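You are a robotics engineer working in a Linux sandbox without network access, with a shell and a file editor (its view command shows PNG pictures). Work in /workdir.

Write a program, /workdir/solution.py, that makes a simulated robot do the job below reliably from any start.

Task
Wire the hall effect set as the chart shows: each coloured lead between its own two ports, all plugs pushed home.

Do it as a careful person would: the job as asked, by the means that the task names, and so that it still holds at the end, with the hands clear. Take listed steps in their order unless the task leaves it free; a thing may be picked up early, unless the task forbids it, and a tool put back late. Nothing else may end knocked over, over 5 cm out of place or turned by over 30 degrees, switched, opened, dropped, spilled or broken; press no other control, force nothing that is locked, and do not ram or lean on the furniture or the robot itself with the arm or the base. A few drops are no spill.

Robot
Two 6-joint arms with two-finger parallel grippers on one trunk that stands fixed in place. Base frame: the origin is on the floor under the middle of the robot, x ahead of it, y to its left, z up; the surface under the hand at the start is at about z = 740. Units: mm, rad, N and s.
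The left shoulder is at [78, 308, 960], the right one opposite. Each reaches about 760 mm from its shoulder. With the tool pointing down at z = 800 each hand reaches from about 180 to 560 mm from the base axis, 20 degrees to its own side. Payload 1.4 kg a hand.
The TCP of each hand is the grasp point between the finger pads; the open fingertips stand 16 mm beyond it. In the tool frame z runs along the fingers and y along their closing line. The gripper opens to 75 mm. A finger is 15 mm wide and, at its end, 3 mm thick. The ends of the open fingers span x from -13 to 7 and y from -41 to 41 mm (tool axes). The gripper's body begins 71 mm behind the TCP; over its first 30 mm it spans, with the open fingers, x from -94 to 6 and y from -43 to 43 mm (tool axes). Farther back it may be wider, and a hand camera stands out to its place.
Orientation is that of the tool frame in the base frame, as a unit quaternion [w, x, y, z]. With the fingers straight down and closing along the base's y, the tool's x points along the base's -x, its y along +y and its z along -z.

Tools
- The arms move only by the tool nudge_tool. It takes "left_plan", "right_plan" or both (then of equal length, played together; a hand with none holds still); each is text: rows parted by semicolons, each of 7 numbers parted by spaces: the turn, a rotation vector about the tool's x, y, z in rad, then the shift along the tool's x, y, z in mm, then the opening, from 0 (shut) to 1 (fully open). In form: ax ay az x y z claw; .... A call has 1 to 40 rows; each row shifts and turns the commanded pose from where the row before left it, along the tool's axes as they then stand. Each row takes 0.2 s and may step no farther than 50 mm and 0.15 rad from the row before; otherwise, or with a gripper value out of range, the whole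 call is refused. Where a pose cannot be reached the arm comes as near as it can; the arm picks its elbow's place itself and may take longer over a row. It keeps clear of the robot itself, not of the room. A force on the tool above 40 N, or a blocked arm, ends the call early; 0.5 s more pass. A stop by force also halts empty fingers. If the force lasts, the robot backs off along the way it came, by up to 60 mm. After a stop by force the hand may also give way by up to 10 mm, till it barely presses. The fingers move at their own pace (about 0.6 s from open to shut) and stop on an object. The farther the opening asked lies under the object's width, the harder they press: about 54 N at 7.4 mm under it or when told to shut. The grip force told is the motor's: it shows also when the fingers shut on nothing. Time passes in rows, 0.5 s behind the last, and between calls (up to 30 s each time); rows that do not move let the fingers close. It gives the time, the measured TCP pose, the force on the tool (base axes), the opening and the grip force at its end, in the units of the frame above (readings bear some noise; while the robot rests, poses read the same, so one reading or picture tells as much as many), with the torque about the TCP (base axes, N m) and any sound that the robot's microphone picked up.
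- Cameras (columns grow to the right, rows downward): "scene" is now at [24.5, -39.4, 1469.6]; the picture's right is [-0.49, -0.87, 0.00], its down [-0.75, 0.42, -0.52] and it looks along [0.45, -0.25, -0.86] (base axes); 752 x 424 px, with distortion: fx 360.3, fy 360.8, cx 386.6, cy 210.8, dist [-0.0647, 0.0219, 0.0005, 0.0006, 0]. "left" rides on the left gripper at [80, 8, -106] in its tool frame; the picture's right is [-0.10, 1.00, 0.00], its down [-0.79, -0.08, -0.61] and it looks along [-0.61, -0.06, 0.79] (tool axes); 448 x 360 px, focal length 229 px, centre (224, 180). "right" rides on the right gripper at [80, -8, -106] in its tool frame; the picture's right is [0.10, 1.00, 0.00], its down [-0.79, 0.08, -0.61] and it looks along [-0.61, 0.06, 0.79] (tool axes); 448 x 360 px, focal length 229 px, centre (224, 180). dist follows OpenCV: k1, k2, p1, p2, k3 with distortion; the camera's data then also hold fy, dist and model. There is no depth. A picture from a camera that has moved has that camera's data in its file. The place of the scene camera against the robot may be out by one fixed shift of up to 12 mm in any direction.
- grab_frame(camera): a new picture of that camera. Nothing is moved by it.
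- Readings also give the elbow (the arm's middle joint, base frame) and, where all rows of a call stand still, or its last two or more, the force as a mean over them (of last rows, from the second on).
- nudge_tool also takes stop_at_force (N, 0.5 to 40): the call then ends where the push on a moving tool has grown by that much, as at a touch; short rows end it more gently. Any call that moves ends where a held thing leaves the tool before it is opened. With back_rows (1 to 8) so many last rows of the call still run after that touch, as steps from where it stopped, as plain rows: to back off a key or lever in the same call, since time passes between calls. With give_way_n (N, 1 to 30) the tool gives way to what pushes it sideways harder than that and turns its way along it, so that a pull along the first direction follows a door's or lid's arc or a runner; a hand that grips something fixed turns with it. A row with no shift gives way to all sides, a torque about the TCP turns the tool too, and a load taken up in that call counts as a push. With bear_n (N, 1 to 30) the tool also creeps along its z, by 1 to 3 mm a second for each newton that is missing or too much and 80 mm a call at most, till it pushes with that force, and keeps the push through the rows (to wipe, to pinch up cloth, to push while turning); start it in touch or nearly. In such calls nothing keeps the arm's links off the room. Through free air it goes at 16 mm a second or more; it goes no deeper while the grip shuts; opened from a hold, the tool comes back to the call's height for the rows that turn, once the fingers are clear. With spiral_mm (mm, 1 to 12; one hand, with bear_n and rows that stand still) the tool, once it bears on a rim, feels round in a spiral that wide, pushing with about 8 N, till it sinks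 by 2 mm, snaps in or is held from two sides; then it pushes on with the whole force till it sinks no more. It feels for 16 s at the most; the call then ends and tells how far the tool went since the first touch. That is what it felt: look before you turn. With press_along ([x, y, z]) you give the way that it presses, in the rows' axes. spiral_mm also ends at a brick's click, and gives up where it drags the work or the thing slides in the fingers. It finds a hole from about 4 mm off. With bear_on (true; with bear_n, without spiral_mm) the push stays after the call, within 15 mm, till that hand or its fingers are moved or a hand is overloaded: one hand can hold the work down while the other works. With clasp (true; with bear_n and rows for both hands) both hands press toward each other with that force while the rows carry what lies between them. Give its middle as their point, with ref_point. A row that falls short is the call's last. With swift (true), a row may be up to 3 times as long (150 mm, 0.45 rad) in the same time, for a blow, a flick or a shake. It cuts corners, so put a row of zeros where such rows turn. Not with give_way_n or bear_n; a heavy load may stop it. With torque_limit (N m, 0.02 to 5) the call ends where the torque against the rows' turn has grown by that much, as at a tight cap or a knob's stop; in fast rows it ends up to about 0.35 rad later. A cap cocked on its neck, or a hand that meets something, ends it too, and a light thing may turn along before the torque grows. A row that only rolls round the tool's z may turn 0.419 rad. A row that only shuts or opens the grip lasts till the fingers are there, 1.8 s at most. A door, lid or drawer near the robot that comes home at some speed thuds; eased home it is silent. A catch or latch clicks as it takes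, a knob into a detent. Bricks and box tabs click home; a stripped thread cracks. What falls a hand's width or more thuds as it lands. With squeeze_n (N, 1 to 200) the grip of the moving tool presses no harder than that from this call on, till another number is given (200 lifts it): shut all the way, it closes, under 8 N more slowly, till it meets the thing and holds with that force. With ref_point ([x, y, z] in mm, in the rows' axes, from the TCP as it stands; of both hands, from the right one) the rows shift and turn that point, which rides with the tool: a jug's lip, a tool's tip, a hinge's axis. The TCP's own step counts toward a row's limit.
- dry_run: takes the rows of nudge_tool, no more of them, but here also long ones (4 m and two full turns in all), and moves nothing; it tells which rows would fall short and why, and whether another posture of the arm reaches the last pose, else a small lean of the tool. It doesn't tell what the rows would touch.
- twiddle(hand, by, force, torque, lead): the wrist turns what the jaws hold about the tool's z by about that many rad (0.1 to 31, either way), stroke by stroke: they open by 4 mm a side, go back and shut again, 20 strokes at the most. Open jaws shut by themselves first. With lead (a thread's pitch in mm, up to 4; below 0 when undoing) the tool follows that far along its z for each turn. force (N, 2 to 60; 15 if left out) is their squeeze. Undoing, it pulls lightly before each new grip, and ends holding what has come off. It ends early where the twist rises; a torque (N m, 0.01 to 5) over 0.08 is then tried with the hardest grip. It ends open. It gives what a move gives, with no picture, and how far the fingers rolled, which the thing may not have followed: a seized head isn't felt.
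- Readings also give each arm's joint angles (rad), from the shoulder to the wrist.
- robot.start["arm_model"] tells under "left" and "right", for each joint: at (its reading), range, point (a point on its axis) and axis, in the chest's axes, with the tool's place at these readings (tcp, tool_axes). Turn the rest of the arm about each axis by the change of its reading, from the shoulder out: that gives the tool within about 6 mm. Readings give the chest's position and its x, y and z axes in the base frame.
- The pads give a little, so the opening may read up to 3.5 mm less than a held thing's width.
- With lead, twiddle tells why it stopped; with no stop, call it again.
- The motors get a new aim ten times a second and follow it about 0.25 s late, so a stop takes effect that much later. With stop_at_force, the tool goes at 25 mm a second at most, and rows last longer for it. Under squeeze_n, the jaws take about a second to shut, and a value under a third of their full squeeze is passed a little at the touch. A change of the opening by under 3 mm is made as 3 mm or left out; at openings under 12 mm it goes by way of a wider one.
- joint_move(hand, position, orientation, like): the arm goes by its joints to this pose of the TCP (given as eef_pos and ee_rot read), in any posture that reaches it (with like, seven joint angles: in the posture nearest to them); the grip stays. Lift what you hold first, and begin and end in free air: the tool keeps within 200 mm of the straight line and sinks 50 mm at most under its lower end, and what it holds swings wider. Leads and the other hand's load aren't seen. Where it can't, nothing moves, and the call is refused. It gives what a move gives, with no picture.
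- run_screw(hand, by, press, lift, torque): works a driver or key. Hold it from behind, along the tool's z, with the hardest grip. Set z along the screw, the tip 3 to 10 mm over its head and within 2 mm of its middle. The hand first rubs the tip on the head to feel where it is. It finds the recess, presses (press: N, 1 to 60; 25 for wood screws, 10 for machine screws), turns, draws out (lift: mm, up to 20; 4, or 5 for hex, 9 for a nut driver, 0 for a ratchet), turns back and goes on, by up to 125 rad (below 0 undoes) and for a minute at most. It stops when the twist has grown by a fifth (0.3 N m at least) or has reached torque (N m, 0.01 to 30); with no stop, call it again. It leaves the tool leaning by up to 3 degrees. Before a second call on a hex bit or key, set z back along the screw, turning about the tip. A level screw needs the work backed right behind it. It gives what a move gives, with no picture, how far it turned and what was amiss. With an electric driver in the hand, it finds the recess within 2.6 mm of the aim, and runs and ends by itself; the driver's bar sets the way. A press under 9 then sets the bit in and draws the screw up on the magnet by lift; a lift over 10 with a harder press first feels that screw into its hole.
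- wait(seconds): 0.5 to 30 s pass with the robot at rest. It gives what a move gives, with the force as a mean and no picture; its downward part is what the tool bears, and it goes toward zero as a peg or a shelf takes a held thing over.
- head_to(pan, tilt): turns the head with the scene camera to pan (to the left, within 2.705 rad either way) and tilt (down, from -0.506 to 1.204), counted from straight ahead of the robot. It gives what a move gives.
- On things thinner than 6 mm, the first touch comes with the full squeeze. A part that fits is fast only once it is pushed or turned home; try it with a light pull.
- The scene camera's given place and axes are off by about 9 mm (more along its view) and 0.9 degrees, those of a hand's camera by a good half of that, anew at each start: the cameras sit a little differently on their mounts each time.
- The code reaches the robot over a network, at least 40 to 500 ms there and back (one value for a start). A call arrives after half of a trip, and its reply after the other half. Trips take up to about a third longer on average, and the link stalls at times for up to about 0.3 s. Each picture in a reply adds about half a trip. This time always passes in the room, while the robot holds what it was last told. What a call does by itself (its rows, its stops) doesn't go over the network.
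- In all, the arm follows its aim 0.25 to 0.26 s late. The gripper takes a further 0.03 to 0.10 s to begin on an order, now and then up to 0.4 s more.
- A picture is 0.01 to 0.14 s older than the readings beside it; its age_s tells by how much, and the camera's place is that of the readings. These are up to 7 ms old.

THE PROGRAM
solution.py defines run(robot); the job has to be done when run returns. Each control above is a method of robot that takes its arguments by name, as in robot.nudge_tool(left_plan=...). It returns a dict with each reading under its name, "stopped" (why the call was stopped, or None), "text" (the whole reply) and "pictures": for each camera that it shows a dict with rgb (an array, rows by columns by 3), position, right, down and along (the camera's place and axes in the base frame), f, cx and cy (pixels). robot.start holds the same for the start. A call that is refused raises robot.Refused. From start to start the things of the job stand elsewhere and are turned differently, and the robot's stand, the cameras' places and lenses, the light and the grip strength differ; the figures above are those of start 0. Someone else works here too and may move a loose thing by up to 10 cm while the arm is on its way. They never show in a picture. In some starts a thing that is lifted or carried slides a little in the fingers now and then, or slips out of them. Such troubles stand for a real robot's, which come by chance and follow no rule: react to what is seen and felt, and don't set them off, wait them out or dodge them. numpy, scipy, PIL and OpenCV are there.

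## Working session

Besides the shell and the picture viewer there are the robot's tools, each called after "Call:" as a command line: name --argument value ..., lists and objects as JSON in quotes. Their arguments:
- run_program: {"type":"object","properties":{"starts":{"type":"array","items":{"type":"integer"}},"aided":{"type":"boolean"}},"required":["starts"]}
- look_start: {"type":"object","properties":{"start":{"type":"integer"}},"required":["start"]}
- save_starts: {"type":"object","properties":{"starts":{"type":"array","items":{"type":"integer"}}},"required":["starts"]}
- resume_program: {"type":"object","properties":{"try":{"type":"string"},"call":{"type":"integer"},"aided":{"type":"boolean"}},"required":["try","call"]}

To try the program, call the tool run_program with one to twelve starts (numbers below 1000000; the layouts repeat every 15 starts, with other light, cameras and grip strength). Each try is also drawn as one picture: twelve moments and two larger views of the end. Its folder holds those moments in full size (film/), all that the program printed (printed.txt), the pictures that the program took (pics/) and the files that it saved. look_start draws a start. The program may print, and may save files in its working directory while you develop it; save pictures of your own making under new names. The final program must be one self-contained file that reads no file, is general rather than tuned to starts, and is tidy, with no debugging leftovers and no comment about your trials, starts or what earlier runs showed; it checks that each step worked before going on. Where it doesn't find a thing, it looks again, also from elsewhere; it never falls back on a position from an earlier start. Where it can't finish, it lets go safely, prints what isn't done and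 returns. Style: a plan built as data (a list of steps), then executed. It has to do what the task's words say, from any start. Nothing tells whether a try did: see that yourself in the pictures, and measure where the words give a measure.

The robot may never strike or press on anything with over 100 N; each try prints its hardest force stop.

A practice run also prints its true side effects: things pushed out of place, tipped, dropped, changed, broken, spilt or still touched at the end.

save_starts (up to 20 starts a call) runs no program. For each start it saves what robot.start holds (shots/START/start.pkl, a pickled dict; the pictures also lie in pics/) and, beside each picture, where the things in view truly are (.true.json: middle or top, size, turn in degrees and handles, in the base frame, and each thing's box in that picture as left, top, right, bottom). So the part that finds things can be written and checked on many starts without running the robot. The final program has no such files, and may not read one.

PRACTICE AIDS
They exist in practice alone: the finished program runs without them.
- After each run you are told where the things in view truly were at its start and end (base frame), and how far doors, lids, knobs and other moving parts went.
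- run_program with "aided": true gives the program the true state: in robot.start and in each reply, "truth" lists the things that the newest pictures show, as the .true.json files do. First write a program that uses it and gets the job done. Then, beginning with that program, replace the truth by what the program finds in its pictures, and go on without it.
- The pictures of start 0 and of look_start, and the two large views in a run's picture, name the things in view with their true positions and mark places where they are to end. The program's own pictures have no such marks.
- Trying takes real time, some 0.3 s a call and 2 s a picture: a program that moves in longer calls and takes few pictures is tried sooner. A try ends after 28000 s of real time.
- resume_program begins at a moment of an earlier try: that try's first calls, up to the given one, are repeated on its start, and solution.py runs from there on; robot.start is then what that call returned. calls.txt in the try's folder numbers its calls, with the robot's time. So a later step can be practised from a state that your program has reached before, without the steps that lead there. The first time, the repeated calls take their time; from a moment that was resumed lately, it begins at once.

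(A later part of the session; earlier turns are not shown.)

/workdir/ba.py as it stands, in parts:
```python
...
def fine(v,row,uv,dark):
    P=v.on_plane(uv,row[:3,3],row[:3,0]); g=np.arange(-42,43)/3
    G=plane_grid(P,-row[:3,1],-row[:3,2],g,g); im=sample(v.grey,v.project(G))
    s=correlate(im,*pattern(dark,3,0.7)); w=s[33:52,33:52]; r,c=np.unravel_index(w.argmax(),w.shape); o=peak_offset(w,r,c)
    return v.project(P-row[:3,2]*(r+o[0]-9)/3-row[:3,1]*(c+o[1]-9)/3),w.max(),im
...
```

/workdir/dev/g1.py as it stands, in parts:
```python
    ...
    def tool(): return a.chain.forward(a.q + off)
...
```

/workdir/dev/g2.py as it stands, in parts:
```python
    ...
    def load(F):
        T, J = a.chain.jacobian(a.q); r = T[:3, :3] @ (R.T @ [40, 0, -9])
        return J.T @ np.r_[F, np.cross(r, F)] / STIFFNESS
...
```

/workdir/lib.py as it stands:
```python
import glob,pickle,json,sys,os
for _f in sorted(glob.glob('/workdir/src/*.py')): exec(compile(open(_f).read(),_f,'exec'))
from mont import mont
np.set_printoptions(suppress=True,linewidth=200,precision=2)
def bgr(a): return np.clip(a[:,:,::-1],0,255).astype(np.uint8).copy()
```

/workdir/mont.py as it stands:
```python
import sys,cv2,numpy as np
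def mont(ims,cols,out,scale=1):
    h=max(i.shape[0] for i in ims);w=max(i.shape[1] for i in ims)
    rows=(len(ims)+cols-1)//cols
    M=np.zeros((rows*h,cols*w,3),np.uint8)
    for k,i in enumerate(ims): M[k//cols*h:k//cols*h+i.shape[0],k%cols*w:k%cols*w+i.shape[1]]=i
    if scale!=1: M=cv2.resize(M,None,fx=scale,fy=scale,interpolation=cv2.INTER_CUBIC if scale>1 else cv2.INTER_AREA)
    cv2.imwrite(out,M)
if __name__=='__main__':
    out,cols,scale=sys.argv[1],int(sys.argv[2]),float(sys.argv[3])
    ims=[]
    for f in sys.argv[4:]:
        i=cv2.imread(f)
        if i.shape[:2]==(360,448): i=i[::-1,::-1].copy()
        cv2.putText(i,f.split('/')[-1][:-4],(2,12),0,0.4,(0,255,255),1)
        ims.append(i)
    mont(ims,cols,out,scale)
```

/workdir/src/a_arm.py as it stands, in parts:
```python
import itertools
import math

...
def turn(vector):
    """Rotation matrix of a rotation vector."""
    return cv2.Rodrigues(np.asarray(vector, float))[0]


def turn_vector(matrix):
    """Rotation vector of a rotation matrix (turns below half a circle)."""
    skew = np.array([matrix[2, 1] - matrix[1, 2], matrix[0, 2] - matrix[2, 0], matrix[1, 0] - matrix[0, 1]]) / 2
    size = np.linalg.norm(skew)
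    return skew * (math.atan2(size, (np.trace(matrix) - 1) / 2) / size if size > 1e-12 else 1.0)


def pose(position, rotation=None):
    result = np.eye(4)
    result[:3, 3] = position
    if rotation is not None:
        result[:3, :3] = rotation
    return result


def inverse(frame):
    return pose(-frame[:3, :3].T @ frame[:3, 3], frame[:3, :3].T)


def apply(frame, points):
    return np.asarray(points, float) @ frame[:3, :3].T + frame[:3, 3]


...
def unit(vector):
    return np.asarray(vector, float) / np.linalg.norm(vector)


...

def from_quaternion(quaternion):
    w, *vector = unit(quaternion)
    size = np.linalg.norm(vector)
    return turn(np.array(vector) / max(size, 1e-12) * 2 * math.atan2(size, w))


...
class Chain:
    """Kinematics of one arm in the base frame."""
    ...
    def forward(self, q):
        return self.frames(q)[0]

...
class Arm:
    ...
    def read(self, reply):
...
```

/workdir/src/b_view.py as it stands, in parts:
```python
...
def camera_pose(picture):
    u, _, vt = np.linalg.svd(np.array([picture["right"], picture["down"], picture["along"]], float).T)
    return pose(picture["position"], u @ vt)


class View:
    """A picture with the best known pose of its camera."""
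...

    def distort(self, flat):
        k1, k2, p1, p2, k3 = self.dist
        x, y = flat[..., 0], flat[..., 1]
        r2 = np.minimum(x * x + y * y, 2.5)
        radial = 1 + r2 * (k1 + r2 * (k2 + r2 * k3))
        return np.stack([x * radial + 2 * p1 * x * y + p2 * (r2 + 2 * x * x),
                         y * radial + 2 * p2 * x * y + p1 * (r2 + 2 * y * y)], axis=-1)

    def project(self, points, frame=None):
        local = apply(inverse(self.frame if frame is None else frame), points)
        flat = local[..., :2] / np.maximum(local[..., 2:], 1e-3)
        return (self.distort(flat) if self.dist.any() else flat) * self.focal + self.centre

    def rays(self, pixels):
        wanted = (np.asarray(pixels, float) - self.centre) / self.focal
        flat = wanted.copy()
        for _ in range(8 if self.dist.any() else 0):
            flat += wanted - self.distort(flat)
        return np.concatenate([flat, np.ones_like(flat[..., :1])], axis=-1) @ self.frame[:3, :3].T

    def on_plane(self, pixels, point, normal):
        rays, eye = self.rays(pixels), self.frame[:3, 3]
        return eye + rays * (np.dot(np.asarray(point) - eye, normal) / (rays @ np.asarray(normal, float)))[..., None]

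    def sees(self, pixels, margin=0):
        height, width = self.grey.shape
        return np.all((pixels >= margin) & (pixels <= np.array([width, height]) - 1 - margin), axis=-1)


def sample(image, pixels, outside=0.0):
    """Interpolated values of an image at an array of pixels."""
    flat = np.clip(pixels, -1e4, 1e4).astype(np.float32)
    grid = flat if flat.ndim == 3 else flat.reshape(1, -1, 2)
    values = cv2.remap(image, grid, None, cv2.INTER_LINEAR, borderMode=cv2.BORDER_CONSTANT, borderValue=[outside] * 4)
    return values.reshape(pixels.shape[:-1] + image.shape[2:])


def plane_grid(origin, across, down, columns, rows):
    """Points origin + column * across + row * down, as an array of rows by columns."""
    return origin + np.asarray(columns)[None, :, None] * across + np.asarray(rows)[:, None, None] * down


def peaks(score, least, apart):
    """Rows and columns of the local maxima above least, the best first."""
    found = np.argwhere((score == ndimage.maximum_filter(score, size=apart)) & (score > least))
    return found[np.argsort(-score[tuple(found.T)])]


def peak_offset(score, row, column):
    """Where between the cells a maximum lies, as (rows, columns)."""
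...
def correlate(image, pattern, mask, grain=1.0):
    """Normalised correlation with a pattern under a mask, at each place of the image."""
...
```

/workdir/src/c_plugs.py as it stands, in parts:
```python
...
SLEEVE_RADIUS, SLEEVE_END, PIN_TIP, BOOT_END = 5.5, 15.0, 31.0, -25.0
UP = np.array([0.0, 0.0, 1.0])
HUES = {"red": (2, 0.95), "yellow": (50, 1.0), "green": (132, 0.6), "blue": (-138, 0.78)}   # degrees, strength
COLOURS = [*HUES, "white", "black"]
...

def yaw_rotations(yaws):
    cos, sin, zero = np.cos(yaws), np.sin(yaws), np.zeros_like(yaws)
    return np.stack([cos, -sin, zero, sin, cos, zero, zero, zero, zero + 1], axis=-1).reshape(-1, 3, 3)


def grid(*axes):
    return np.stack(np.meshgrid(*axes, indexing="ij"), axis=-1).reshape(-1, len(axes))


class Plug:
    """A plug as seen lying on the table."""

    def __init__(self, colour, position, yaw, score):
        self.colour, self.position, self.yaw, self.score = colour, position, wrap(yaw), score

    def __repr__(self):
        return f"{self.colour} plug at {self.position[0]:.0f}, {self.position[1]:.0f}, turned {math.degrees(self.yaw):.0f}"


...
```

View /workdir/v/a.png

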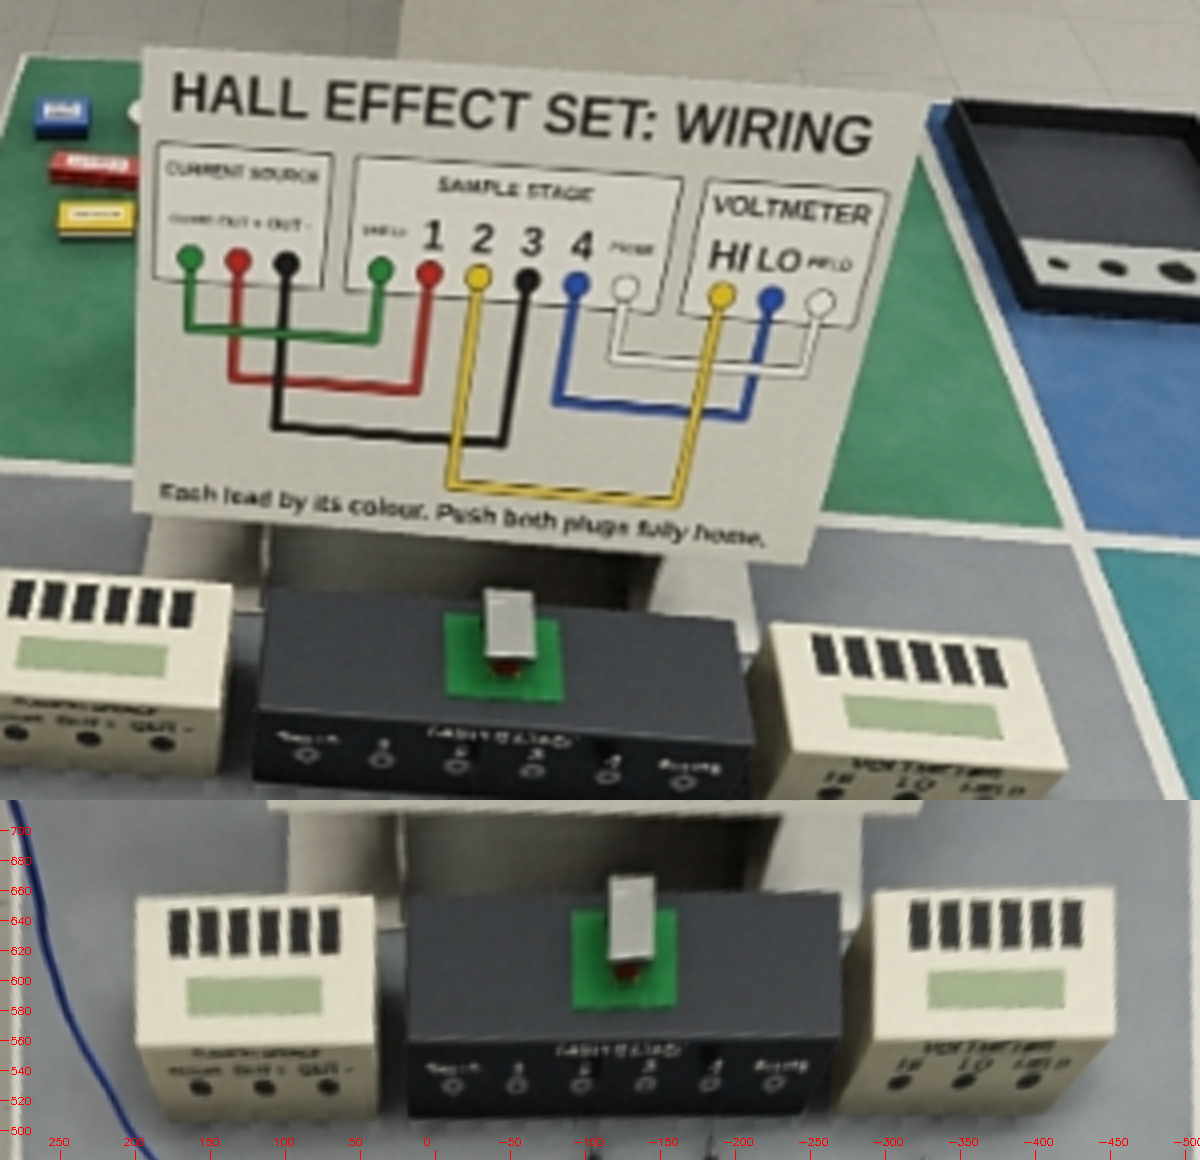

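View /workdir/v/b.png

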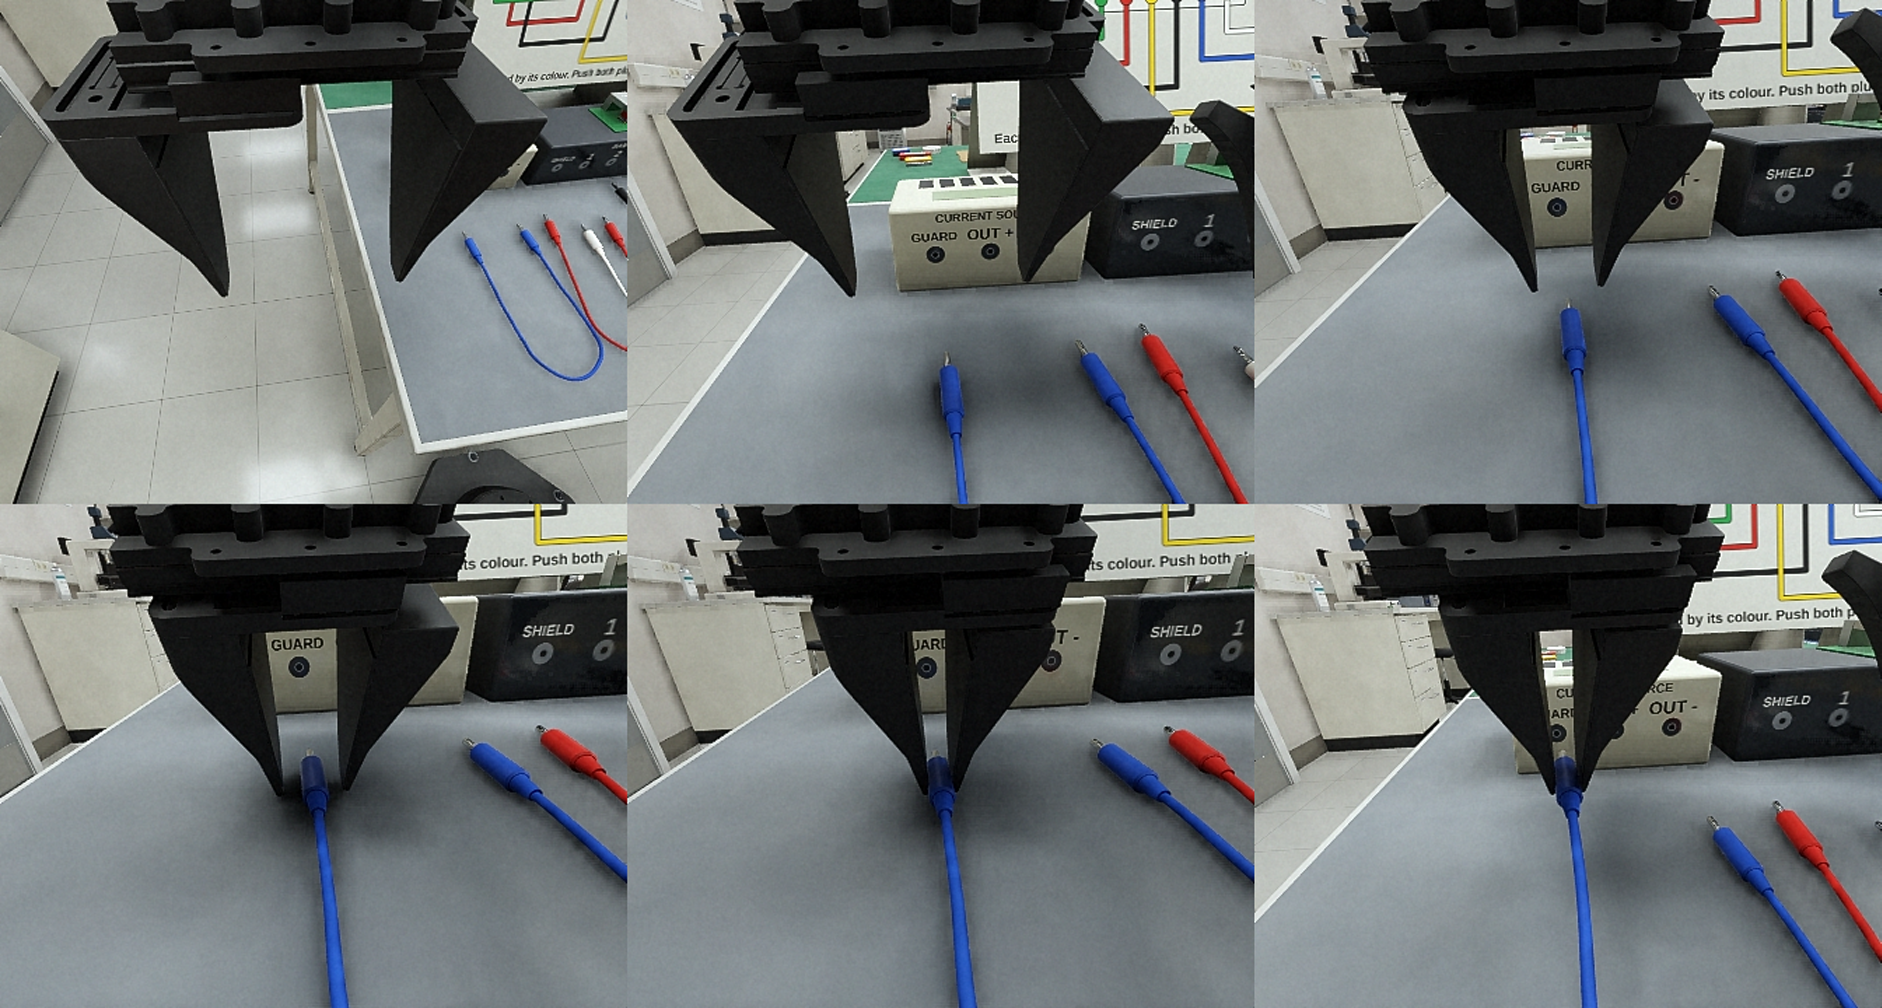

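```bash
cd /workdir && cut -c1-190 runs/009_start0/printed.txt | sed 's/np.float64//g' | head -60; cat runs/009_start0/calls.txt | tail -3 | cut -c1-200
```

```text
Traceback (most recent call last):
  File "solution.py", line 499, in run
    try: go(robot)
         ~~^^^^^^^
  File "solution.py", line 511, in go
    mv(b, pose([330, -450, 980], hand_rotation(1.3, .9)), precise=0)
    ~~^^^^^^^^^^^^^^^^^^^^^^^^^^^^^^^^^^^^^^^^^^^^^^^^^^^^^^^^^^^^^^
  File "solution.py", line 484, in mv
    if q is None: raise Trouble('unreachable')
                  ^^^^^^^^^^^^^^^^^^^^^^^^^^^^
<run_path>.Trouble: unreachablecat: runs/009_start0/calls.txt: No such file or directory
```

```bash
cd /workdir && cut -c1-190 runs/008_start0/printed.txt | head -40
```

```text
r [ 440. -110.  900.] e0 [ 1.03  0.38 -0.41] e [ 1.03  0.38 -0.41] [ 0.3  -0.16 -0.04] dt 0.0 t 4.8
r [505. -10. 810.] e0 [ 0.19 -0.42  0.52] e [ 0.19 -0.42  0.52] [-0.23  0.04 -0.  ] dt 0.0 t 7.1
l [433.96 175.56 791.44] e0 [-0.81  1.   -1.58] e [ 0.07  0.62 -0.26] [-0.28  0.19  0.19] dt 3.9 t 15.1
l [434.07 175.52 763.4 ] e0 [-5.5   0.7  -3.09] e [ 0.33 -0.01 -0.88] [ 0.05  0.03 -0.16] dt 5.3 t 21.7
l [434.12 175.5  751.38] e0 [-1.59  1.24  3.81] e [-1.59  1.24  3.81] [ 0.28  0.56 -0.28] dt 0.0 t 23.0
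   closed [431.76 176.36 753.72] [-0.08  0.2  -0.41] 9.9 [-1.  -0.3  9.9] [([448.0, 175.0, 746.0], -88.0, 90)] []
l [438.93 175.64 801.47] e0 [-0.9   0.24 -0.48] e [-0.9   0.24 -0.48] [ 0.24  0.12 -0.23] dt 0.0 t 26.8
l [502.29 134.95 784.72] e0 [-0.71  2.45 -0.2 ] e [ 0.07 -0.87  0.45] [ 0.05 -0.07 -0.29] dt 4.0 t 32.5
   before [507.6  133.86 783.82] [-0.03  0.16  0.1 ] 9.9 [ 7.4 -3.8 -1.4] [([522.0, 133.0, 774.0], -90.0, 90)] []
   touch [511.64 136.65 779.51] [0.43 1.01 0.15] 9.9 [-9.7  2.9  1. ] [([527.0, 136.0, 771.0], -90.0, 89)] []
   2 [512.46 137.07 779.75] [ 0.55  0.84 -0.04] 9.9 [-6.8  0.   1.2] [([527.0, 136.0, 771.0], -90.0, 89)] []
   4 [513.03 137.15 779.89] [ 0.54  0.76 -0.02] 9.9 [-9.3  1.6  1.2] [([527.0, 136.0, 771.0], -90.0, 89)] []
   7 [514.02 137.67 780.34] [0.52 0.64 0.08] 9.9 [-15.    1.9   1.3] [([527.0, 136.0, 771.0], -90.0, 89)] []
   10 [514.94 137.65 780.85] [ 0.45  0.5  -0.05] 9.9 [-17.5   2.4   1.4] [([527.0, 136.0, 771.0], -90.0, 89)] []
   13 [515.83 137.84 780.86] [0.38 0.36 0.15] 9.9 [-21.9   2.5   0.3] [([527.0, 136.0, 771.0], -90.0, 89)] []
   16 [516.73 137.71 781.43] [0.38 0.2  0.05] 9.9 [-27.    3.4   1.9] [([527.0, 137.0, 771.0], -90.0, 89)] []
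   20 [517.92 138.11 781.83] [0.37 0.03 0.15] 9.9 [-30.6   3.4   1.4] [([527.0, 137.0, 771.0], -90.0, 89)] []
   pushed [517.92 138.11 781.83] [0.37 0.03 0.15] 9.9 [-30.6   3.4   1.4] [([527.0, 137.0, 771.0], -90.0, 89)] []
   8 [514.52 137.16 781.21] [ 0.43  0.62 -0.21] 9.9 [-6.3  0.7  0.7] [([527.0, 137.0, 771.0], -90.0, 89)] []
   0 [511.46 135.28 780.28] [ 0.52  1.08 -0.61] 9.9 [ 4.9 -2.3 -0.7] [([527.0, 136.0, 770.0], -90.0, 89)] []
   -3 [493.93 136.24 770.05] [ 1.11  3.34 -0.62] 9.9 [ 7.7 -1.7 -2.5] [([509.0, 138.0, 759.0], -90.0, 87)] []
l [502.28 136.95 784.72] e0 [-2.    1.95 -2.51] e [-2.84  2.4  -1.73] [0.18 0.65 0.36] dt 5.2 t 62.8
   before [506.95 135.65 783.33] [ 0.11  0.21 -0.24] 9.9 [ 7.7 -3.4 -2.2] [([522.0, 137.0, 773.0], -90.0, 90)] []
   touch [515.34 135.45 784.19] [0.05 0.12 0.11] 9.9 [-10.6   2.6   1.4] [([531.0, 135.0, 776.0], -90.0, 90)] []
   2 [517.73 136.08 784.91] [0.25 0.34 0.01] 9.9 [-13.5   2.5   1.6] [([532.0, 135.0, 776.0], -90.0, 90)] []
   4 [521.45 136.45 785.16] [ 0.08  0.07 -0.18] 9.9 [-11.9   1.1   0.8] [([535.0, 135.0, 776.0], -90.0, 90)] []
   7 [525.09 136.29 785.18] [ 0.02 -0.21 -0.1 ] 9.9 [-18.4   3.2   1.8] [([538.0, 135.0, 776.0], -90.0, 90)] []
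   10 [530.22 136.23 785.97] [ 0.05 -0.14  0.12] 9.9 [-19.4   2.7   1.7] [([542.0, 135.0, 776.0], -90.0, 90)] ['heard: snap']
   13 [532.16 136.64 786.38] [0.06 0.   0.07] 9.9 [-26.1   3.9   3.2] [([543.0, 135.0, 776.0], -90.0, 89)] []
   16 [533.34 136.62 786.59] [ 0.06 -0.13  0.08] 9.9 [-29.3   3.3   2.7] [([543.0, 135.0, 776.0], -90.0, 89)] []
   20 [534.42 136.59 787.22] [0.05 0.07 0.22] 9.9 [-35.7   3.8   2.5] [([543.0, 135.0, 776.0], -90.0, 89)] []
   pushed [534.42 136.59 787.22] [0.05 0.07 0.22] 9.9 [-35.7   3.8   2.5] [([543.0, 135.0, 776.0], -90.0, 89)] []
   8 [530.63 135.82 786.37] [ 0.17  0.71 -0.14] 9.9 [-3.6 -2.   3.2] [([543.0, 135.0, 776.0], -90.0, 89)] []
   0 [528.17 135.16 785.58] [ 0.25  1.02 -0.45] 9.9 [ 5.8 -2.2  4. ] [([543.0, 135.0, 776.0], -90.0, 89)] []
   -3 [526.67 133.47 784.82] [-0.58 -0.41 -0.08] 9.9 [11.  -3.1 -1.7] [([543.0, 135.0, 776.0], -90.0, 91)] []
   -6 [524.65 133.24 783.91] [-0.68 -0.35 -0.21] 9.9 [13.7 -2.6 -1.8] [([543.0, 135.0, 775.0], -90.0, 91)] []
   -9 [523.05 133.32 783.16] [-0.83 -0.55 -0.26] 9.9 [16.5 -2.6 -2.8] [([543.0, 135.0, 775.0], -90.0, 92)] []
   -12 [520.97 133.26 782.82] [-0.87 -0.41 -0.17] 9.9 [18.7 -2.3 -2.6] [([542.0, 135.0, 775.0], -90.0, 92)] []
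   -15 [432.29 147.65 762.43] [ 3.94 17.08 -2.46] 9.9 [0.8 0.7 4.7] [([446.0, 149.0, 749.0], -92.0, 74)] ['heard: pop']
l [502.28 134.95 786.72] e0 [-1.56 -0.35 -1.73] e [ 0.31 -1.14 -0.2 ] [-0.15  0.06  0.09] dt 5.2 t 99.4
```

```bash
cd /workdir && python3 -c "
from lib import *
st,L=pickle.load(open('runs/007_start0/log.pkl','rb'))
ims=[]
for l in L:
    if l['cam']=='left' and l['tag'] in('open','pre','lifted'):
        a=np.clip(255*(l['pic']['rgb']/255.)**.55,0,255)
        ims.append(cv2.resize(bgr(a)[120:330,20:440],None,fx=2.2,fy=2.2,interpolation=cv2.INTER_CUBIC))
for l in L:
    if l['cam']=='right' and l['tag'] in('near2',):
        a=np.clip(255*(l['pic']['rgb']/255.)**.55,0,255)
        ims.append(cv2.resize(bgr(a)[120:330,20:440],None,fx=2.2,fy=2.2,interpolation=cv2.INTER_CUBIC))
for im in ims:
    for x in range(20,440,20): cv2.putText(im,str(x),(int((x-20+.5)*2.2)-10,10),0,.33,(0,0,255),1); cv2.line(im,(int((x-20+.5)*2.2),12),(int((x-20+.5)*2.2),18),(0,0,255))
    for y in range(140,330,20): cv2.putText(im,str(y),(8,int((y-120+.5)*2.2)+4),0,.33,(0,0,255),1); cv2.line(im,(0,int((y-120+.5)*2.2)),(6,int((y-120+.5)*2.2)),(0,0,255))
mont(ims,2,'v/a.png')
"
```

```text
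(no output)
```

View /workdir/v/a.png

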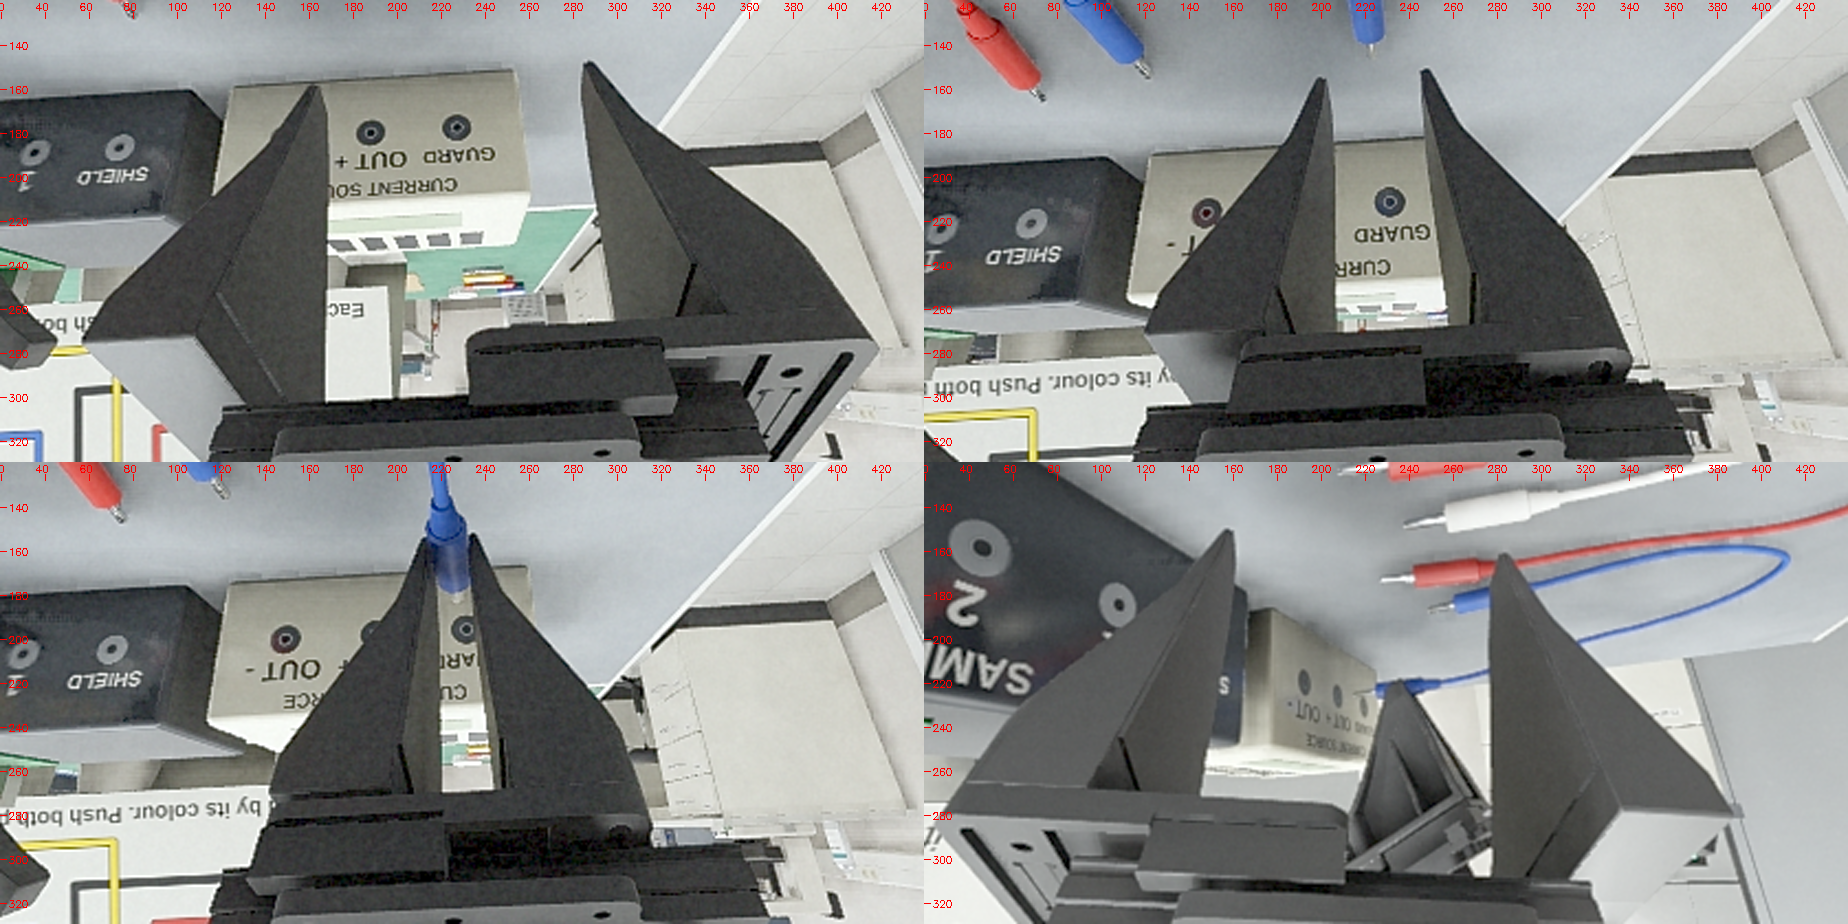

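```bash
cd /workdir && cat > /tmp/f1.py <<'E'
import sys; sys.path.insert(0,'/workdir')
from lib import *
st,L=pickle.load(open('runs/007_start0/log.pkl','rb'))
ch=Chain(st['arm_model']['left'],np.array([0,0,960.]))
l=L[0]; M=inverse(ch.forward(l['q']))@camera_pose(l['pic']); print(M)
v=View(l['pic'],M); print(v.focal,v.centre)
obs={'tip':{(75,-1):(162,158),(75,1):(287.5,147.5),(26.6,-1):(201,155),(26.6,1):(248,151)},
'C':{(75,-1):(167.5,172),(75,1):(283.5,160),(26.6,-1):(204,168),(26.6,1):(246,163)},
'E':{(75,-1):(143,190),(75,1):(318,184),(26.6,-1):(187,187),(26.6,1):(268,183)},
'knee':{(75,1):(380,222),(26.6,1):(311,223),(9.9,1):(288,223.5)},
'corner':{(75,-1):(68,256),(26.6,-1):(127,253)},
'top':{(75,1):(402,262),(26.6,1):(330,266)},
'D':{(75,-1):(168,230),(75,1):(291.5,220),(26.6,-1):(205.5,226),(26.6,1):(251,222)},
}
for k,o in obs.items():
    f=lambda p:np.concatenate([v.project(np.array([p[0],s*(w/2+p[1])+p[3],p[2]]))-uv for (w,s),uv in o.items()]+[[p[3]*.01]])
    r=least_squares(f,[0,0,0,0.]); print(k,r.x,r.fun)
for k in range(20):
    st=pickle.load(open(f'shots/{k}/start.pkl','rb'))
    print(k,[( (inverse(pose(st[s+'_eef_pos'],from_quaternion(st[s+'_ee_rot'])))@camera_pose(st['pictures'][s]))[:3,3],st['pictures'][s]['f'],st['pictures'][s]['cx'],st['pictures'][s]['cy']) for s in('left','right')])
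E
python3 /tmp/f1.py
```

```text
[[  -0.1    -0.79   -0.61   78.86]
 [   1.     -0.08   -0.06    7.71]
 [   0.     -0.61    0.79 -106.5 ]
 [   0.      0.      0.      1.  ]]
[228.6 228.6] [223.5 179.5]
tip [ 6.16  1.21 14.55  0.84] [ 0.33  0.05  0.31  0.13 -0.33 -0.14 -0.31 -0.04  0.01]
C [-4.79  0.47 16.63  0.26] [ 0.03 -1.67  0.24  1.08 -0.2  -0.55 -0.07  1.09  0.  ]
E [  4.25   7.59 -15.46   2.58] [-0.48  2.46 -0.94 -4.49  0.8   2.1   0.63  0.1   0.03]
knee [ 12.16  20.05 -50.32  -0.01] [-0.19 -2.51  0.16  0.81  0.03  1.76 -0.  ]
corner [  5.38  24.16 -53.29  -0.  ] [ 0.01  0.22 -0.01 -0.21 -0.  ]
top [  2.69  24.43 -61.65   0.  ] [ 0.01  0.13 -0.01 -0.14  0.  ]
D [-29.37   0.83 -11.8    0.16] [-0.39 -1.57 -0.24  0.5   0.28 -0.02  0.35  1.06  0.  ]
0 [(array([  79.11,    8.01, -106.64]), 228.6, 224.0, 180.0), (array([  78.59,   -8.04, -106.9 ]), 228.6, 224.0, 180.0)]
1 [(array([  79.92,    7.96, -106.41]), 228.6, 224.0, 180.0), (array([  79.58,   -6.97, -107.03]), 228.6, 224.0, 180.0)]
2 [(array([  79.49,    8.48, -106.74]), 228.6, 224.0, 180.0), (array([  79.21,   -7.17, -107.1 ]), 228.6, 224.0, 180.0)]
3 [(array([  79.46,    8.18, -106.72]), 228.6, 224.0, 180.0), (array([  78.97,   -6.96, -106.73]), 228.6, 224.0, 180.0)]
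4 [(array([  79.06,    7.93, -106.87]), 228.6, 224.0, 180.0), (array([  79.18,   -8.1 , -106.79]), 228.6, 224.0, 180.0)]
5 [(array([  79.8 ,    8.14, -106.72]), 228.6, 224.0, 180.0), (array([  79.56,   -6.99, -106.89]), 228.6, 224.0, 180.0)]
6 [(array([  80.07,    7.43, -106.49]), 228.6, 224.0, 180.0), (array([  80.19,   -7.88, -106.61]), 228.6, 224.0, 180.0)]
7 [(array([  80.06,    7.75, -106.72]), 228.6, 224.0, 180.0), (array([  79.44,   -7.08, -106.51]), 228.6, 224.0, 180.0)]
8 [(array([  79.88,    8.27, -106.58]), 228.6, 224.0, 180.0), (array([  79.52,   -6.89, -106.71]), 228.6, 224.0, 180.0)]
9 [(array([  79.26,    8.2 , -106.69]), 228.6, 224.0, 180.0), (array([  79.26,   -7.35, -106.48]), 228.6, 224.0, 180.0)]
10 [(array([  79.16,    8.07, -106.3 ]), 228.6, 224.0, 180.0), (array([  79.39,   -7.87, -106.77]), 228.6, 224.0, 180.0)]
11 [(array([  79.94,    7.93, -106.54]), 228.6, 224.0, 180.0), (array([  79.81,   -6.81, -106.62]), 228.6, 224.0, 180.0)]
12 [(array([  79.45,    7.73, -106.68]), 228.6, 224.0, 180.0), (array([  79.86,   -7.6 , -106.63]), 228.6, 224.0, 180.0)]
13 [(array([  79.58,    8.1 , -106.6 ]), 228.6, 224.0, 180.0), (array([  79.55,   -7.32, -106.62]), 228.6, 224.0, 180.0)]
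14 [(array([  78.91,    8.06, -106.89]), 228.6, 224.0, 180.0), (array([  78.89,   -8.02, -106.64]), 228.6, 224.0, 180.0)]
15 [(array([  79.64,    7.14, -106.87]), 228.6, 224.0, 180.0), (array([  80.09,   -8.53, -106.93]), 228.6, 224.0, 180.0)]
16 [(array([  79.09,    7.24, -106.5 ]), 228.6, 224.0, 180.0), (array([  79.46,   -8.39, -107.01]), 228.6, 224.0, 180.0)]
17 [(array([  79.12,    7.53, -106.96]), 228.6, 224.0, 180.0), (array([  78.64,   -7.99, -106.92]), 228.6, 224.0, 180.0)]
18 [(array([  79.22,    7.59, -106.72]), 228.6, 224.0, 180.0), (array([  79.78,   -8.26, -106.21]), 228.6, 224.0, 180.0)]
19 [(array([  79.83,    7.53, -106.6 ]), 228.6, 224.0, 180.0), (array([  80.3 ,   -8.07, -106.95]), 228.6, 224.0, 180.0)]
```

```bash
cd /workdir
cat > src/c_bench.py <<'E'


# ---------------------------------------------------------------- the set in pictures

# The bench frame has its origin on the table under the middle of the three boxes' fronts; x points into the boxes.
TABLE_HEIGHT, BOX_HEIGHT, BOX_DEPTH, ROW_END, PORT_HEIGHT = 740.0, 70.0, 100.0, 325.0, 35.0
PORT_NAMES = ["GUARD", "OUT+", "OUT-", "SHIELD", "1", "2", "3", "4", "PROBE", "HI", "LO", "FIELD"]
PORTS = np.array([[0, y, PORT_HEIGHT] for y in (290, 245, 200, 112.5, 67.5, 22.5, -22.5, -67.5, -112.5, -200, -245, -290)])
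ON_STAGE = np.abs(PORTS[:, 1]) < 150          # light rings on the dark stage; the others are dark on cream
AHEAD, LEFT, UP = np.eye(3)


def level_pose(x, y, z, yaw):
    return pose([x, y, z], turn([0, 0, yaw]))


def box_probes():
    """Points on and around the three boxes, and how light each should look."""
    stage, sides = np.arange(-140, 141, 20.0), np.r_[np.arange(170, 321, 15.0), np.arange(-320, -169, 15.0)]
    patches = [(grid([5, 50, 95], stage[np.abs(stage) > 45], [BOX_HEIGHT]), -0.8),
               (grid([0], stage, [6, 20]), -1.0),
               (grid([5, 13, 55], sides, [BOX_HEIGHT]), 1.2),
               (grid([25, 45, 75, 95], [-320, -170, 170, 320], [BOX_HEIGHT]), 1.2),
               (grid([0], sides, [8, 20, 64]), 0.2),
               (grid([-7], stage, [0]), -0.1),
               (grid([106], sides, [BOX_HEIGHT]), 0.0),
               (grid([5, 25, 45, 75, 95], [-330, 330], [BOX_HEIGHT]), 0.0),
               (grid([25, 45, 75], [-160, -150, 150, 160], [BOX_HEIGHT]), -0.3)]
    return np.vstack([points for points, _ in patches]), np.concatenate([[light] * len(points) for points, light in patches])


def find_bench(view):
    """The bench frame in the frame of a scene picture, and how well the boxes fit there (1 at best)."""
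    probes, lights = box_probes()
    lights = unit(lights - lights.mean())
    steps = np.linspace(-1, 1, 5)
    tries = grid(np.arange(400, 701, 20.0), np.arange(-260, 261, 20.0), np.arange(-0.3, 0.31, 0.075))
    for blur, span in ((5, 14.0), (3, 6.0), (1.7, 2.5), (1.3, 1.0), (1.3, 0.0)):
        points = probes @ yaw_rotations(tries[:, 2]).transpose(0, 2, 1) + np.c_[tries[:, :2], [TABLE_HEIGHT] * len(tries)][:, None]
        values = sample(cv2.GaussianBlur(view.grey, (0, 0), blur), view.project(points), view.grey.mean())
        scores = values @ lights / (values.std(axis=1) * math.sqrt(len(lights)) + 30)
        x, y, yaw = tries[scores.argmax()]
        tries = grid(x + steps * span, y + steps * span, yaw + steps * span / 250)
    return level_pose(x, y, TABLE_HEIGHT, yaw), scores.max()


def socket_pattern(on_stage, scale):
    """How a socket looks at so many cells a millimetre, and the cells that count."""
    steps = np.arange(-int(10.5 * scale), int(10.5 * scale) + 1) / scale
    radius = np.hypot(*np.meshgrid(steps, steps))
    ring, hole = (1 / (1 + np.exp((radius - size) / 0.45)) for size in (7.0, 2.5))
    return ring - hole if on_stage else -ring, radius < 10


def socket_candidates(view):
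    """Pixels that look like sockets, each with whether it is of the stage's kind."""
    face = plane_grid(UP * PORT_HEIGHT, -LEFT, -UP, np.arange(-400, 400.0), np.arange(-75, 75.0))
    pixels = view.project(face)
    image = sample(view.grey, pixels)
    found = []
    for on_stage in (False, True):
        score = correlate(image, *socket_pattern(on_stage, 1), grain=4.0)
        found += [(pixels[row, column], on_stage) for row, column in peaks(score, 0.7, 9)[:14]]
    return found


def locate_socket(view, pixel, on_stage, hidden):
    """The exact pixel of a socket near a pixel, or None where it is not seen whole."""
    steps = np.arange(-42, 43) / 3
    middle = view.on_plane(pixel, np.zeros(3), AHEAD)
    pixels = view.project(plane_grid(middle, -LEFT, -UP, steps, steps))
    rim = pixels[18:67:4, 18:67:4]
    if not view.sees(rim).all() or sample(hidden, rim, 1.0).mean() > 0.04:
        return None
    score = correlate(sample(view.grey, pixels), *socket_pattern(on_stage, 3), grain=4.0)[33:52, 33:52]
    row, column = np.unravel_index(score.argmax(), score.shape)
    down, right = (np.array([row, column]) + peak_offset(score, row, column) - 9) / 3
    return view.project(middle - UP * down - LEFT * right) if score.max() > 0.8 else None


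def find_sockets(view, hidden, ports, doubt):
    """Pixels of those of the ports that a hand's picture shows, if its camera is turned by up to doubt rad."""
    found = socket_candidates(view)
    if not found or not ports:
        return {}
    eye, ports = view.frame[:3, 3], np.array(ports)
    seen = view.rays(np.array([pixel for pixel, _ in found]))
    seen /= np.linalg.norm(seen, axis=1, keepdims=True)
    distance = np.linalg.norm(PORTS[ports] - eye, axis=1)
    wanted = (PORTS[ports] - eye) / distance[:, None]
    alike = np.array([[on_stage == ON_STAGE[port] for port in ports] for _, on_stage in found])
    pairs = np.argwhere(alike & (np.linalg.norm(seen[:, None] - wanted, axis=2) < doubt))
    best, matches, twist = 0.0, [], np.eye(3)
    for (a, i), (b, j) in itertools.combinations_with_replacement(pairs.tolist(), 2):
        if (a == b) != (i == j):
            continue
        u, _, vt = np.linalg.svd(wanted[[i, j]].T @ seen[[a, b]] + 1e-3 * np.eye(3))
        rotation = u @ np.diag([1, 1, np.linalg.det(u @ vt)]) @ vt
        misses = np.where(alike, np.linalg.norm((seen @ rotation.T)[:, None] - wanted, axis=2) * distance, 99)
        near = np.flatnonzero(misses.min(axis=0) < 4 + 30 * doubt)
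        score = np.sum(1 - misses.min(axis=0)[near] / 25) - 0.8 * (np.linalg.norm(turn_vector(rotation)) / doubt) ** 2
        if score > best:
            best, matches, twist = score, [(ports[k], found[misses[:, k].argmin()][0]) for k in near], rotation
    turned = view.moved(pose(eye, twist @ view.frame[:3, :3]))
    exact = {int(port): locate_socket(turned, pixel, ON_STAGE[port], hidden) for port, pixel in matches}
    return {port: pixel for port, pixel in exact.items() if pixel is not None}


# A finger as convex parts; each point is tool x, distance out from the pad, tool z.
FINGER_TIP = np.array([6.0, 1.2, 16.0])
FINGER_END = np.array([[6, 0, 16], [6, 2.4, 16], [-5, 0, 16], [-5, 2.4, 16], [-29, 0, -12], [-29, 6, -12], [6, 0, -12], [6, 7, -12.0]])
FINGER_ROOT = np.array([[-29, 0, -12], [-29, 6, -12], [6, 0, -12], [6, 7, -12], [7, 24, -53], [6, 25, -64], [6, 0, -64], [-66, 0, -64.0]])
PALM = grid([-94.0, 6], [-43.0, 43], [-101.0, -62])


def on_finger(points, opening, way):
    """Points of the finger model in the tool frame; way is 1 or -1, the finger's side."""
    return (points + LEFT * opening / 2) * [1, way, 1]


def outline_mask(view, parts, scale=1, corner=(0, 0), size=None):
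    """Where convex parts cover the picture, or a window of it drawn scale times as fine."""
    mask = np.zeros(size or view.grey.shape, np.uint8)
    for points in parts:
        pixels = np.clip((view.project(points) - corner + 0.5) * scale - 0.5, -5e3, 5e3)
        cv2.fillConvexPoly(mask, cv2.convexHull(np.round(pixels * 16).astype(np.int32)), 1, shift=4)
    return mask.astype(np.float32)


def hand_mask(view, opening):
    """Where the gripper hides the picture; the view's frame is the camera's pose on the tool."""
    fingers = [on_finger(part, opening, way) for part in (FINGER_END, FINGER_ROOT) for way in (-1, 1)]
    return outline_mask(view, fingers + [PALM])


def find_fingertips(view, opening, reach):
    """Pixels of the fingertips that stand out clearly; the view's frame is the camera's pose on the tool."""
    tips = {}
    for way in (-1, 1):
        expected = view.project(on_finger(FINGER_TIP, opening, way))
        column, row = np.round(expected).astype(int)
        shape = outline_mask(view, [on_finger(FINGER_END, opening, way)], 4, (column - 9, row - 5), (80, 76))
        shape = cv2.GaussianBlur(cv2.resize(shape, (19, 20), interpolation=cv2.INTER_AREA), (0, 0), 0.6)
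        window = np.log(view.grey[row - 5 - reach:row + 15 + reach, column - 9 - reach:column + 10 + reach] + 25)
        score = cv2.matchTemplate(window, -shape, cv2.TM_CCOEFF_NORMED)
        down, right = np.unravel_index(score.argmax(), score.shape)
        if score.max() > 0.9 and 0 < min(down, right) and max(down, right) < 2 * reach:
            tips[way] = expected + (np.array([down, right]) + peak_offset(score, down, right) - reach)[::-1]
    return tips
E
git mv 2>/dev/null; mv src/c_plugs.py src/d_plugs.py
python3 - <<'E'
import re
p='/workdir/src/d_plugs.py'; s=open(p).read()
a=s.index('def yaw_rotations'); b=s.index('class Plug:')
helpers=s[a:b]; s=s[:a]+s[b:]
s=s.replace("UP = np.array([0.0, 0.0, 1.0])\n","")
open(p,'w').write(s)
p='/workdir/src/a_arm.py'; s=open(p).read()
s=s.replace("def from_quaternion",helpers+"def from_quaternion")
s=s.replace("import itertools\n","import copy\nimport itertools\n")
open(p,'w').write(s)
p='/workdir/src/b_view.py'; s=open(p).read()
s=s.replace("    def distort(self",'''    def moved(self, frame):
        """The same picture with another pose of its camera."""
        other = copy.copy(self)
        other.frame = frame
        return other

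    def distort(self''')
s=s.replace('''    def project(self, points, frame=None):
        local = apply(inverse(self.frame if frame is None else frame), points)''','''    def project(self, points):
        local = apply(inverse(self.frame), points)''')
open(p,'w').write(s)
E
cat > /tmp/t.py <<'E'
import sys; sys.path.insert(0,'/workdir')
from lib import *
import time
T=[]
for k in range(20):
    st=pickle.load(open(f'shots/{k}/start.pkl','rb'))
    t=time.time(); B,s=find_bench(View(st['pictures']['scene'])); 
    out=[]
    for side in('left','right'):
        M=inverse(pose(st[side+'_eef_pos'],from_quaternion(st[side+'_ee_rot'])))@camera_pose(st['pictures'][side])
        v=View(st['pictures'][side],M); w=st[side+'_grip_width']; tips=find_fingertips(v,w,16)
        d={way:(uv-v.project(on_finger(FINGER_TIP,w,way))).round(1).tolist() for way,uv in tips.items()}; out.append(d)
        if len(d)==2: T.append([*((np.array(d[1])+d[-1])/2),d[1][0]-d[-1][0]])
    print(k,B[:2,3],round(math.degrees(math.atan2(B[1,0],B[0,0])),1),round(s,2),round(time.time()-t,2),out)
print(np.mean(T,0),np.std(T,0),len(T))
E
python3 /tmp/t.py
```

```text
Traceback (most recent call last):
  File "/tmp/t.py", line 7, in <module>
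    t=time.time(); B,s=find_bench(View(st['pictures']['scene']));
                       ~~~~~~~~~~^^^^^^^^^^^^^^^^^^^^^^^^^^^^^^^
  File "/workdir/src/c_bench.py", line 40, in find_bench
    values = sample(cv2.GaussianBlur(view.grey, (0, 0), blur), view.project(points), view.grey.mean())
  File "/workdir/src/b_view.py", line 61, in sample
    values = cv2.remap(image, grid, None, cv2.INTER_LINEAR, borderMode=cv2.BORDER_CONSTANT, borderValue=[outside] * 4)
cv2.error: OpenCV(4.12.0) :-1: error: (-5:Bad argument) in function 'remap'
> Overload resolution failed:
>  - Scalar value for argument 'borderValue' is not numeric
>  - Scalar value for argument 'borderValue' is not numeric
```

```bash
cd /workdir && python3 - <<'E'
p='/workdir/src/b_view.py'; s=open(p).read()
a=s.index('def sample('); b=s.index('def plane_grid')
s=s[:a]+'''def sample(image, pixels, outside=0.0):
    """Interpolated values of an image at an array of pixels."""
    flat = np.clip(pixels, -1e4, 1e4).astype(np.float32).reshape(-1, 2)
    block = np.resize(flat, (-(-len(flat) // 256), 256, 2))
    values = cv2.remap(image, block, None, cv2.INTER_LINEAR, borderMode=cv2.BORDER_CONSTANT, borderValue=[float(outside)] * 4)
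    return values.reshape((-1,) + image.shape[2:])[:len(flat)].reshape(pixels.shape[:-1] + image.shape[2:])


'''+s[b:]
open(p,'w').write(s)
E
python3 /tmp/t.py
```

```text
0 [ 614.75 -120.  ] 14.1 0.6 0.23 [{-1: [0.4, 0.9], 1: [1.3, 0.1]}, {-1: [-4.4, 3.7], 1: [-3.0, 4.7]}]
1 [693.5  94.5] 12.3 0.67 0.13 [{-1: [0.6, -2.0], 1: [3.2, -0.5]}, {-1: [6.0, 5.9], 1: [4.6, 5.9]}]
2 [722.25 218.25] 18.2 0.59 0.11 [{-1: [-10.0, -0.4], 1: [-0.7, -0.9]}, {-1: [-2.3, 8.0], 1: [4.9, 8.2]}]
3 [707.25 144.5 ] 22.6 0.64 0.11 [{-1: [5.3, 5.1], 1: [14.6, 4.0]}, {}]
4 [623.  80.] 22.6 0.66 0.11 [{1: [-3.8, -0.3]}, {-1: [-1.0, 0.5], 1: [-1.7, 0.1]}]
5 [703.25  72.75] 12.0 0.7 0.11 [{-1: [-0.9, -1.8], 1: [2.6, -1.6]}, {-1: [-8.7, -1.1], 1: [0.9, -0.9]}]
6 [681.75  91.  ] 5.4 0.68 0.11 [{-1: [8.7, 3.3], 1: [7.2, 2.0]}, {-1: [1.1, 5.5], 1: [3.7, 6.0]}]
7 [702.5  46. ] 22.6 0.67 0.11 [{1: [3.8, -5.2]}, {-1: [4.9, 5.3], 1: [2.5, 4.3]}]
8 [698.75 198.75] 18.8 0.63 0.11 [{-1: [-8.6, -11.3], 1: [1.2, -13.1]}, {-1: [6.0, 5.3], 1: [1.4, 3.0]}]
9 [694.75  89.  ] 22.6 0.68 0.11 [{-1: [11.4, -7.0]}, {-1: [0.2, 6.2], 1: [2.1, 6.2]}]
10 [633.75 -10.5 ] 18.3 0.64 0.11 [{-1: [-9.4, 4.6], 1: [-1.8, 5.1]}, {-1: [-4.8, 2.2], 1: [6.7, 2.7]}]
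11 [680.75  44.25] 22.6 0.68 0.1 [{-1: [-2.0, 1.8], 1: [-1.9, 1.9]}, {-1: [0.9, 6.2], 1: [4.4, 6.1]}]
12 [ 721.5  -113.25] -13.8 0.69 0.1 [{-1: [-6.0, -1.4], 1: [-5.8, -0.5]}, {-1: [1.9, 1.6], 1: [2.7, 1.4]}]
13 [ 638. -103.] 18.3 0.57 0.12 [{-1: [9.5, 9.0], 1: [4.3, 10.1]}, {-1: [-4.9, 2.0], 1: [-4.9, 1.7]}]
14 [669.5   38.75] 22.6 0.66 0.11 [{-1: [-12.6, -0.4], 1: [2.7, -1.7]}, {-1: [-1.8, 4.8], 1: [-2.0, 4.6]}]
15 [647.5  -90.75] 18.4 0.55 0.11 [{-1: [0.4, -4.0], 1: [7.0, -4.6]}, {-1: [2.8, 3.2], 1: [3.4, 2.2]}]
16 [685.  135.5] 7.7 0.7 0.11 [{-1: [-2.1, 8.4], 1: [-1.7, 8.1]}, {-1: [-9.8, 5.0], 1: [-7.3, 5.3]}]
17 [ 640.75 -152.  ] -21.1 0.6 0.11 [{1: [0.2, 8.8]}, {-1: [-2.4, 2.9], 1: [2.2, 4.4]}]
18 [718.75 172.75] 15.5 0.67 0.11 [{-1: [5.1, 4.7], 1: [-1.0, 6.2]}, {-1: [6.3, 0.2], 1: [9.1, -1.9]}]
19 [663.5   93.75] 15.9 0.67 0.19 [{-1: [6.3, -8.1], 1: [9.9, -9.5]}, {-1: [7.8, 13.2], 1: [1.6, 12.9]}]
[0.78 2.44 2.57] [4.53 4.8  5.01] 35
```

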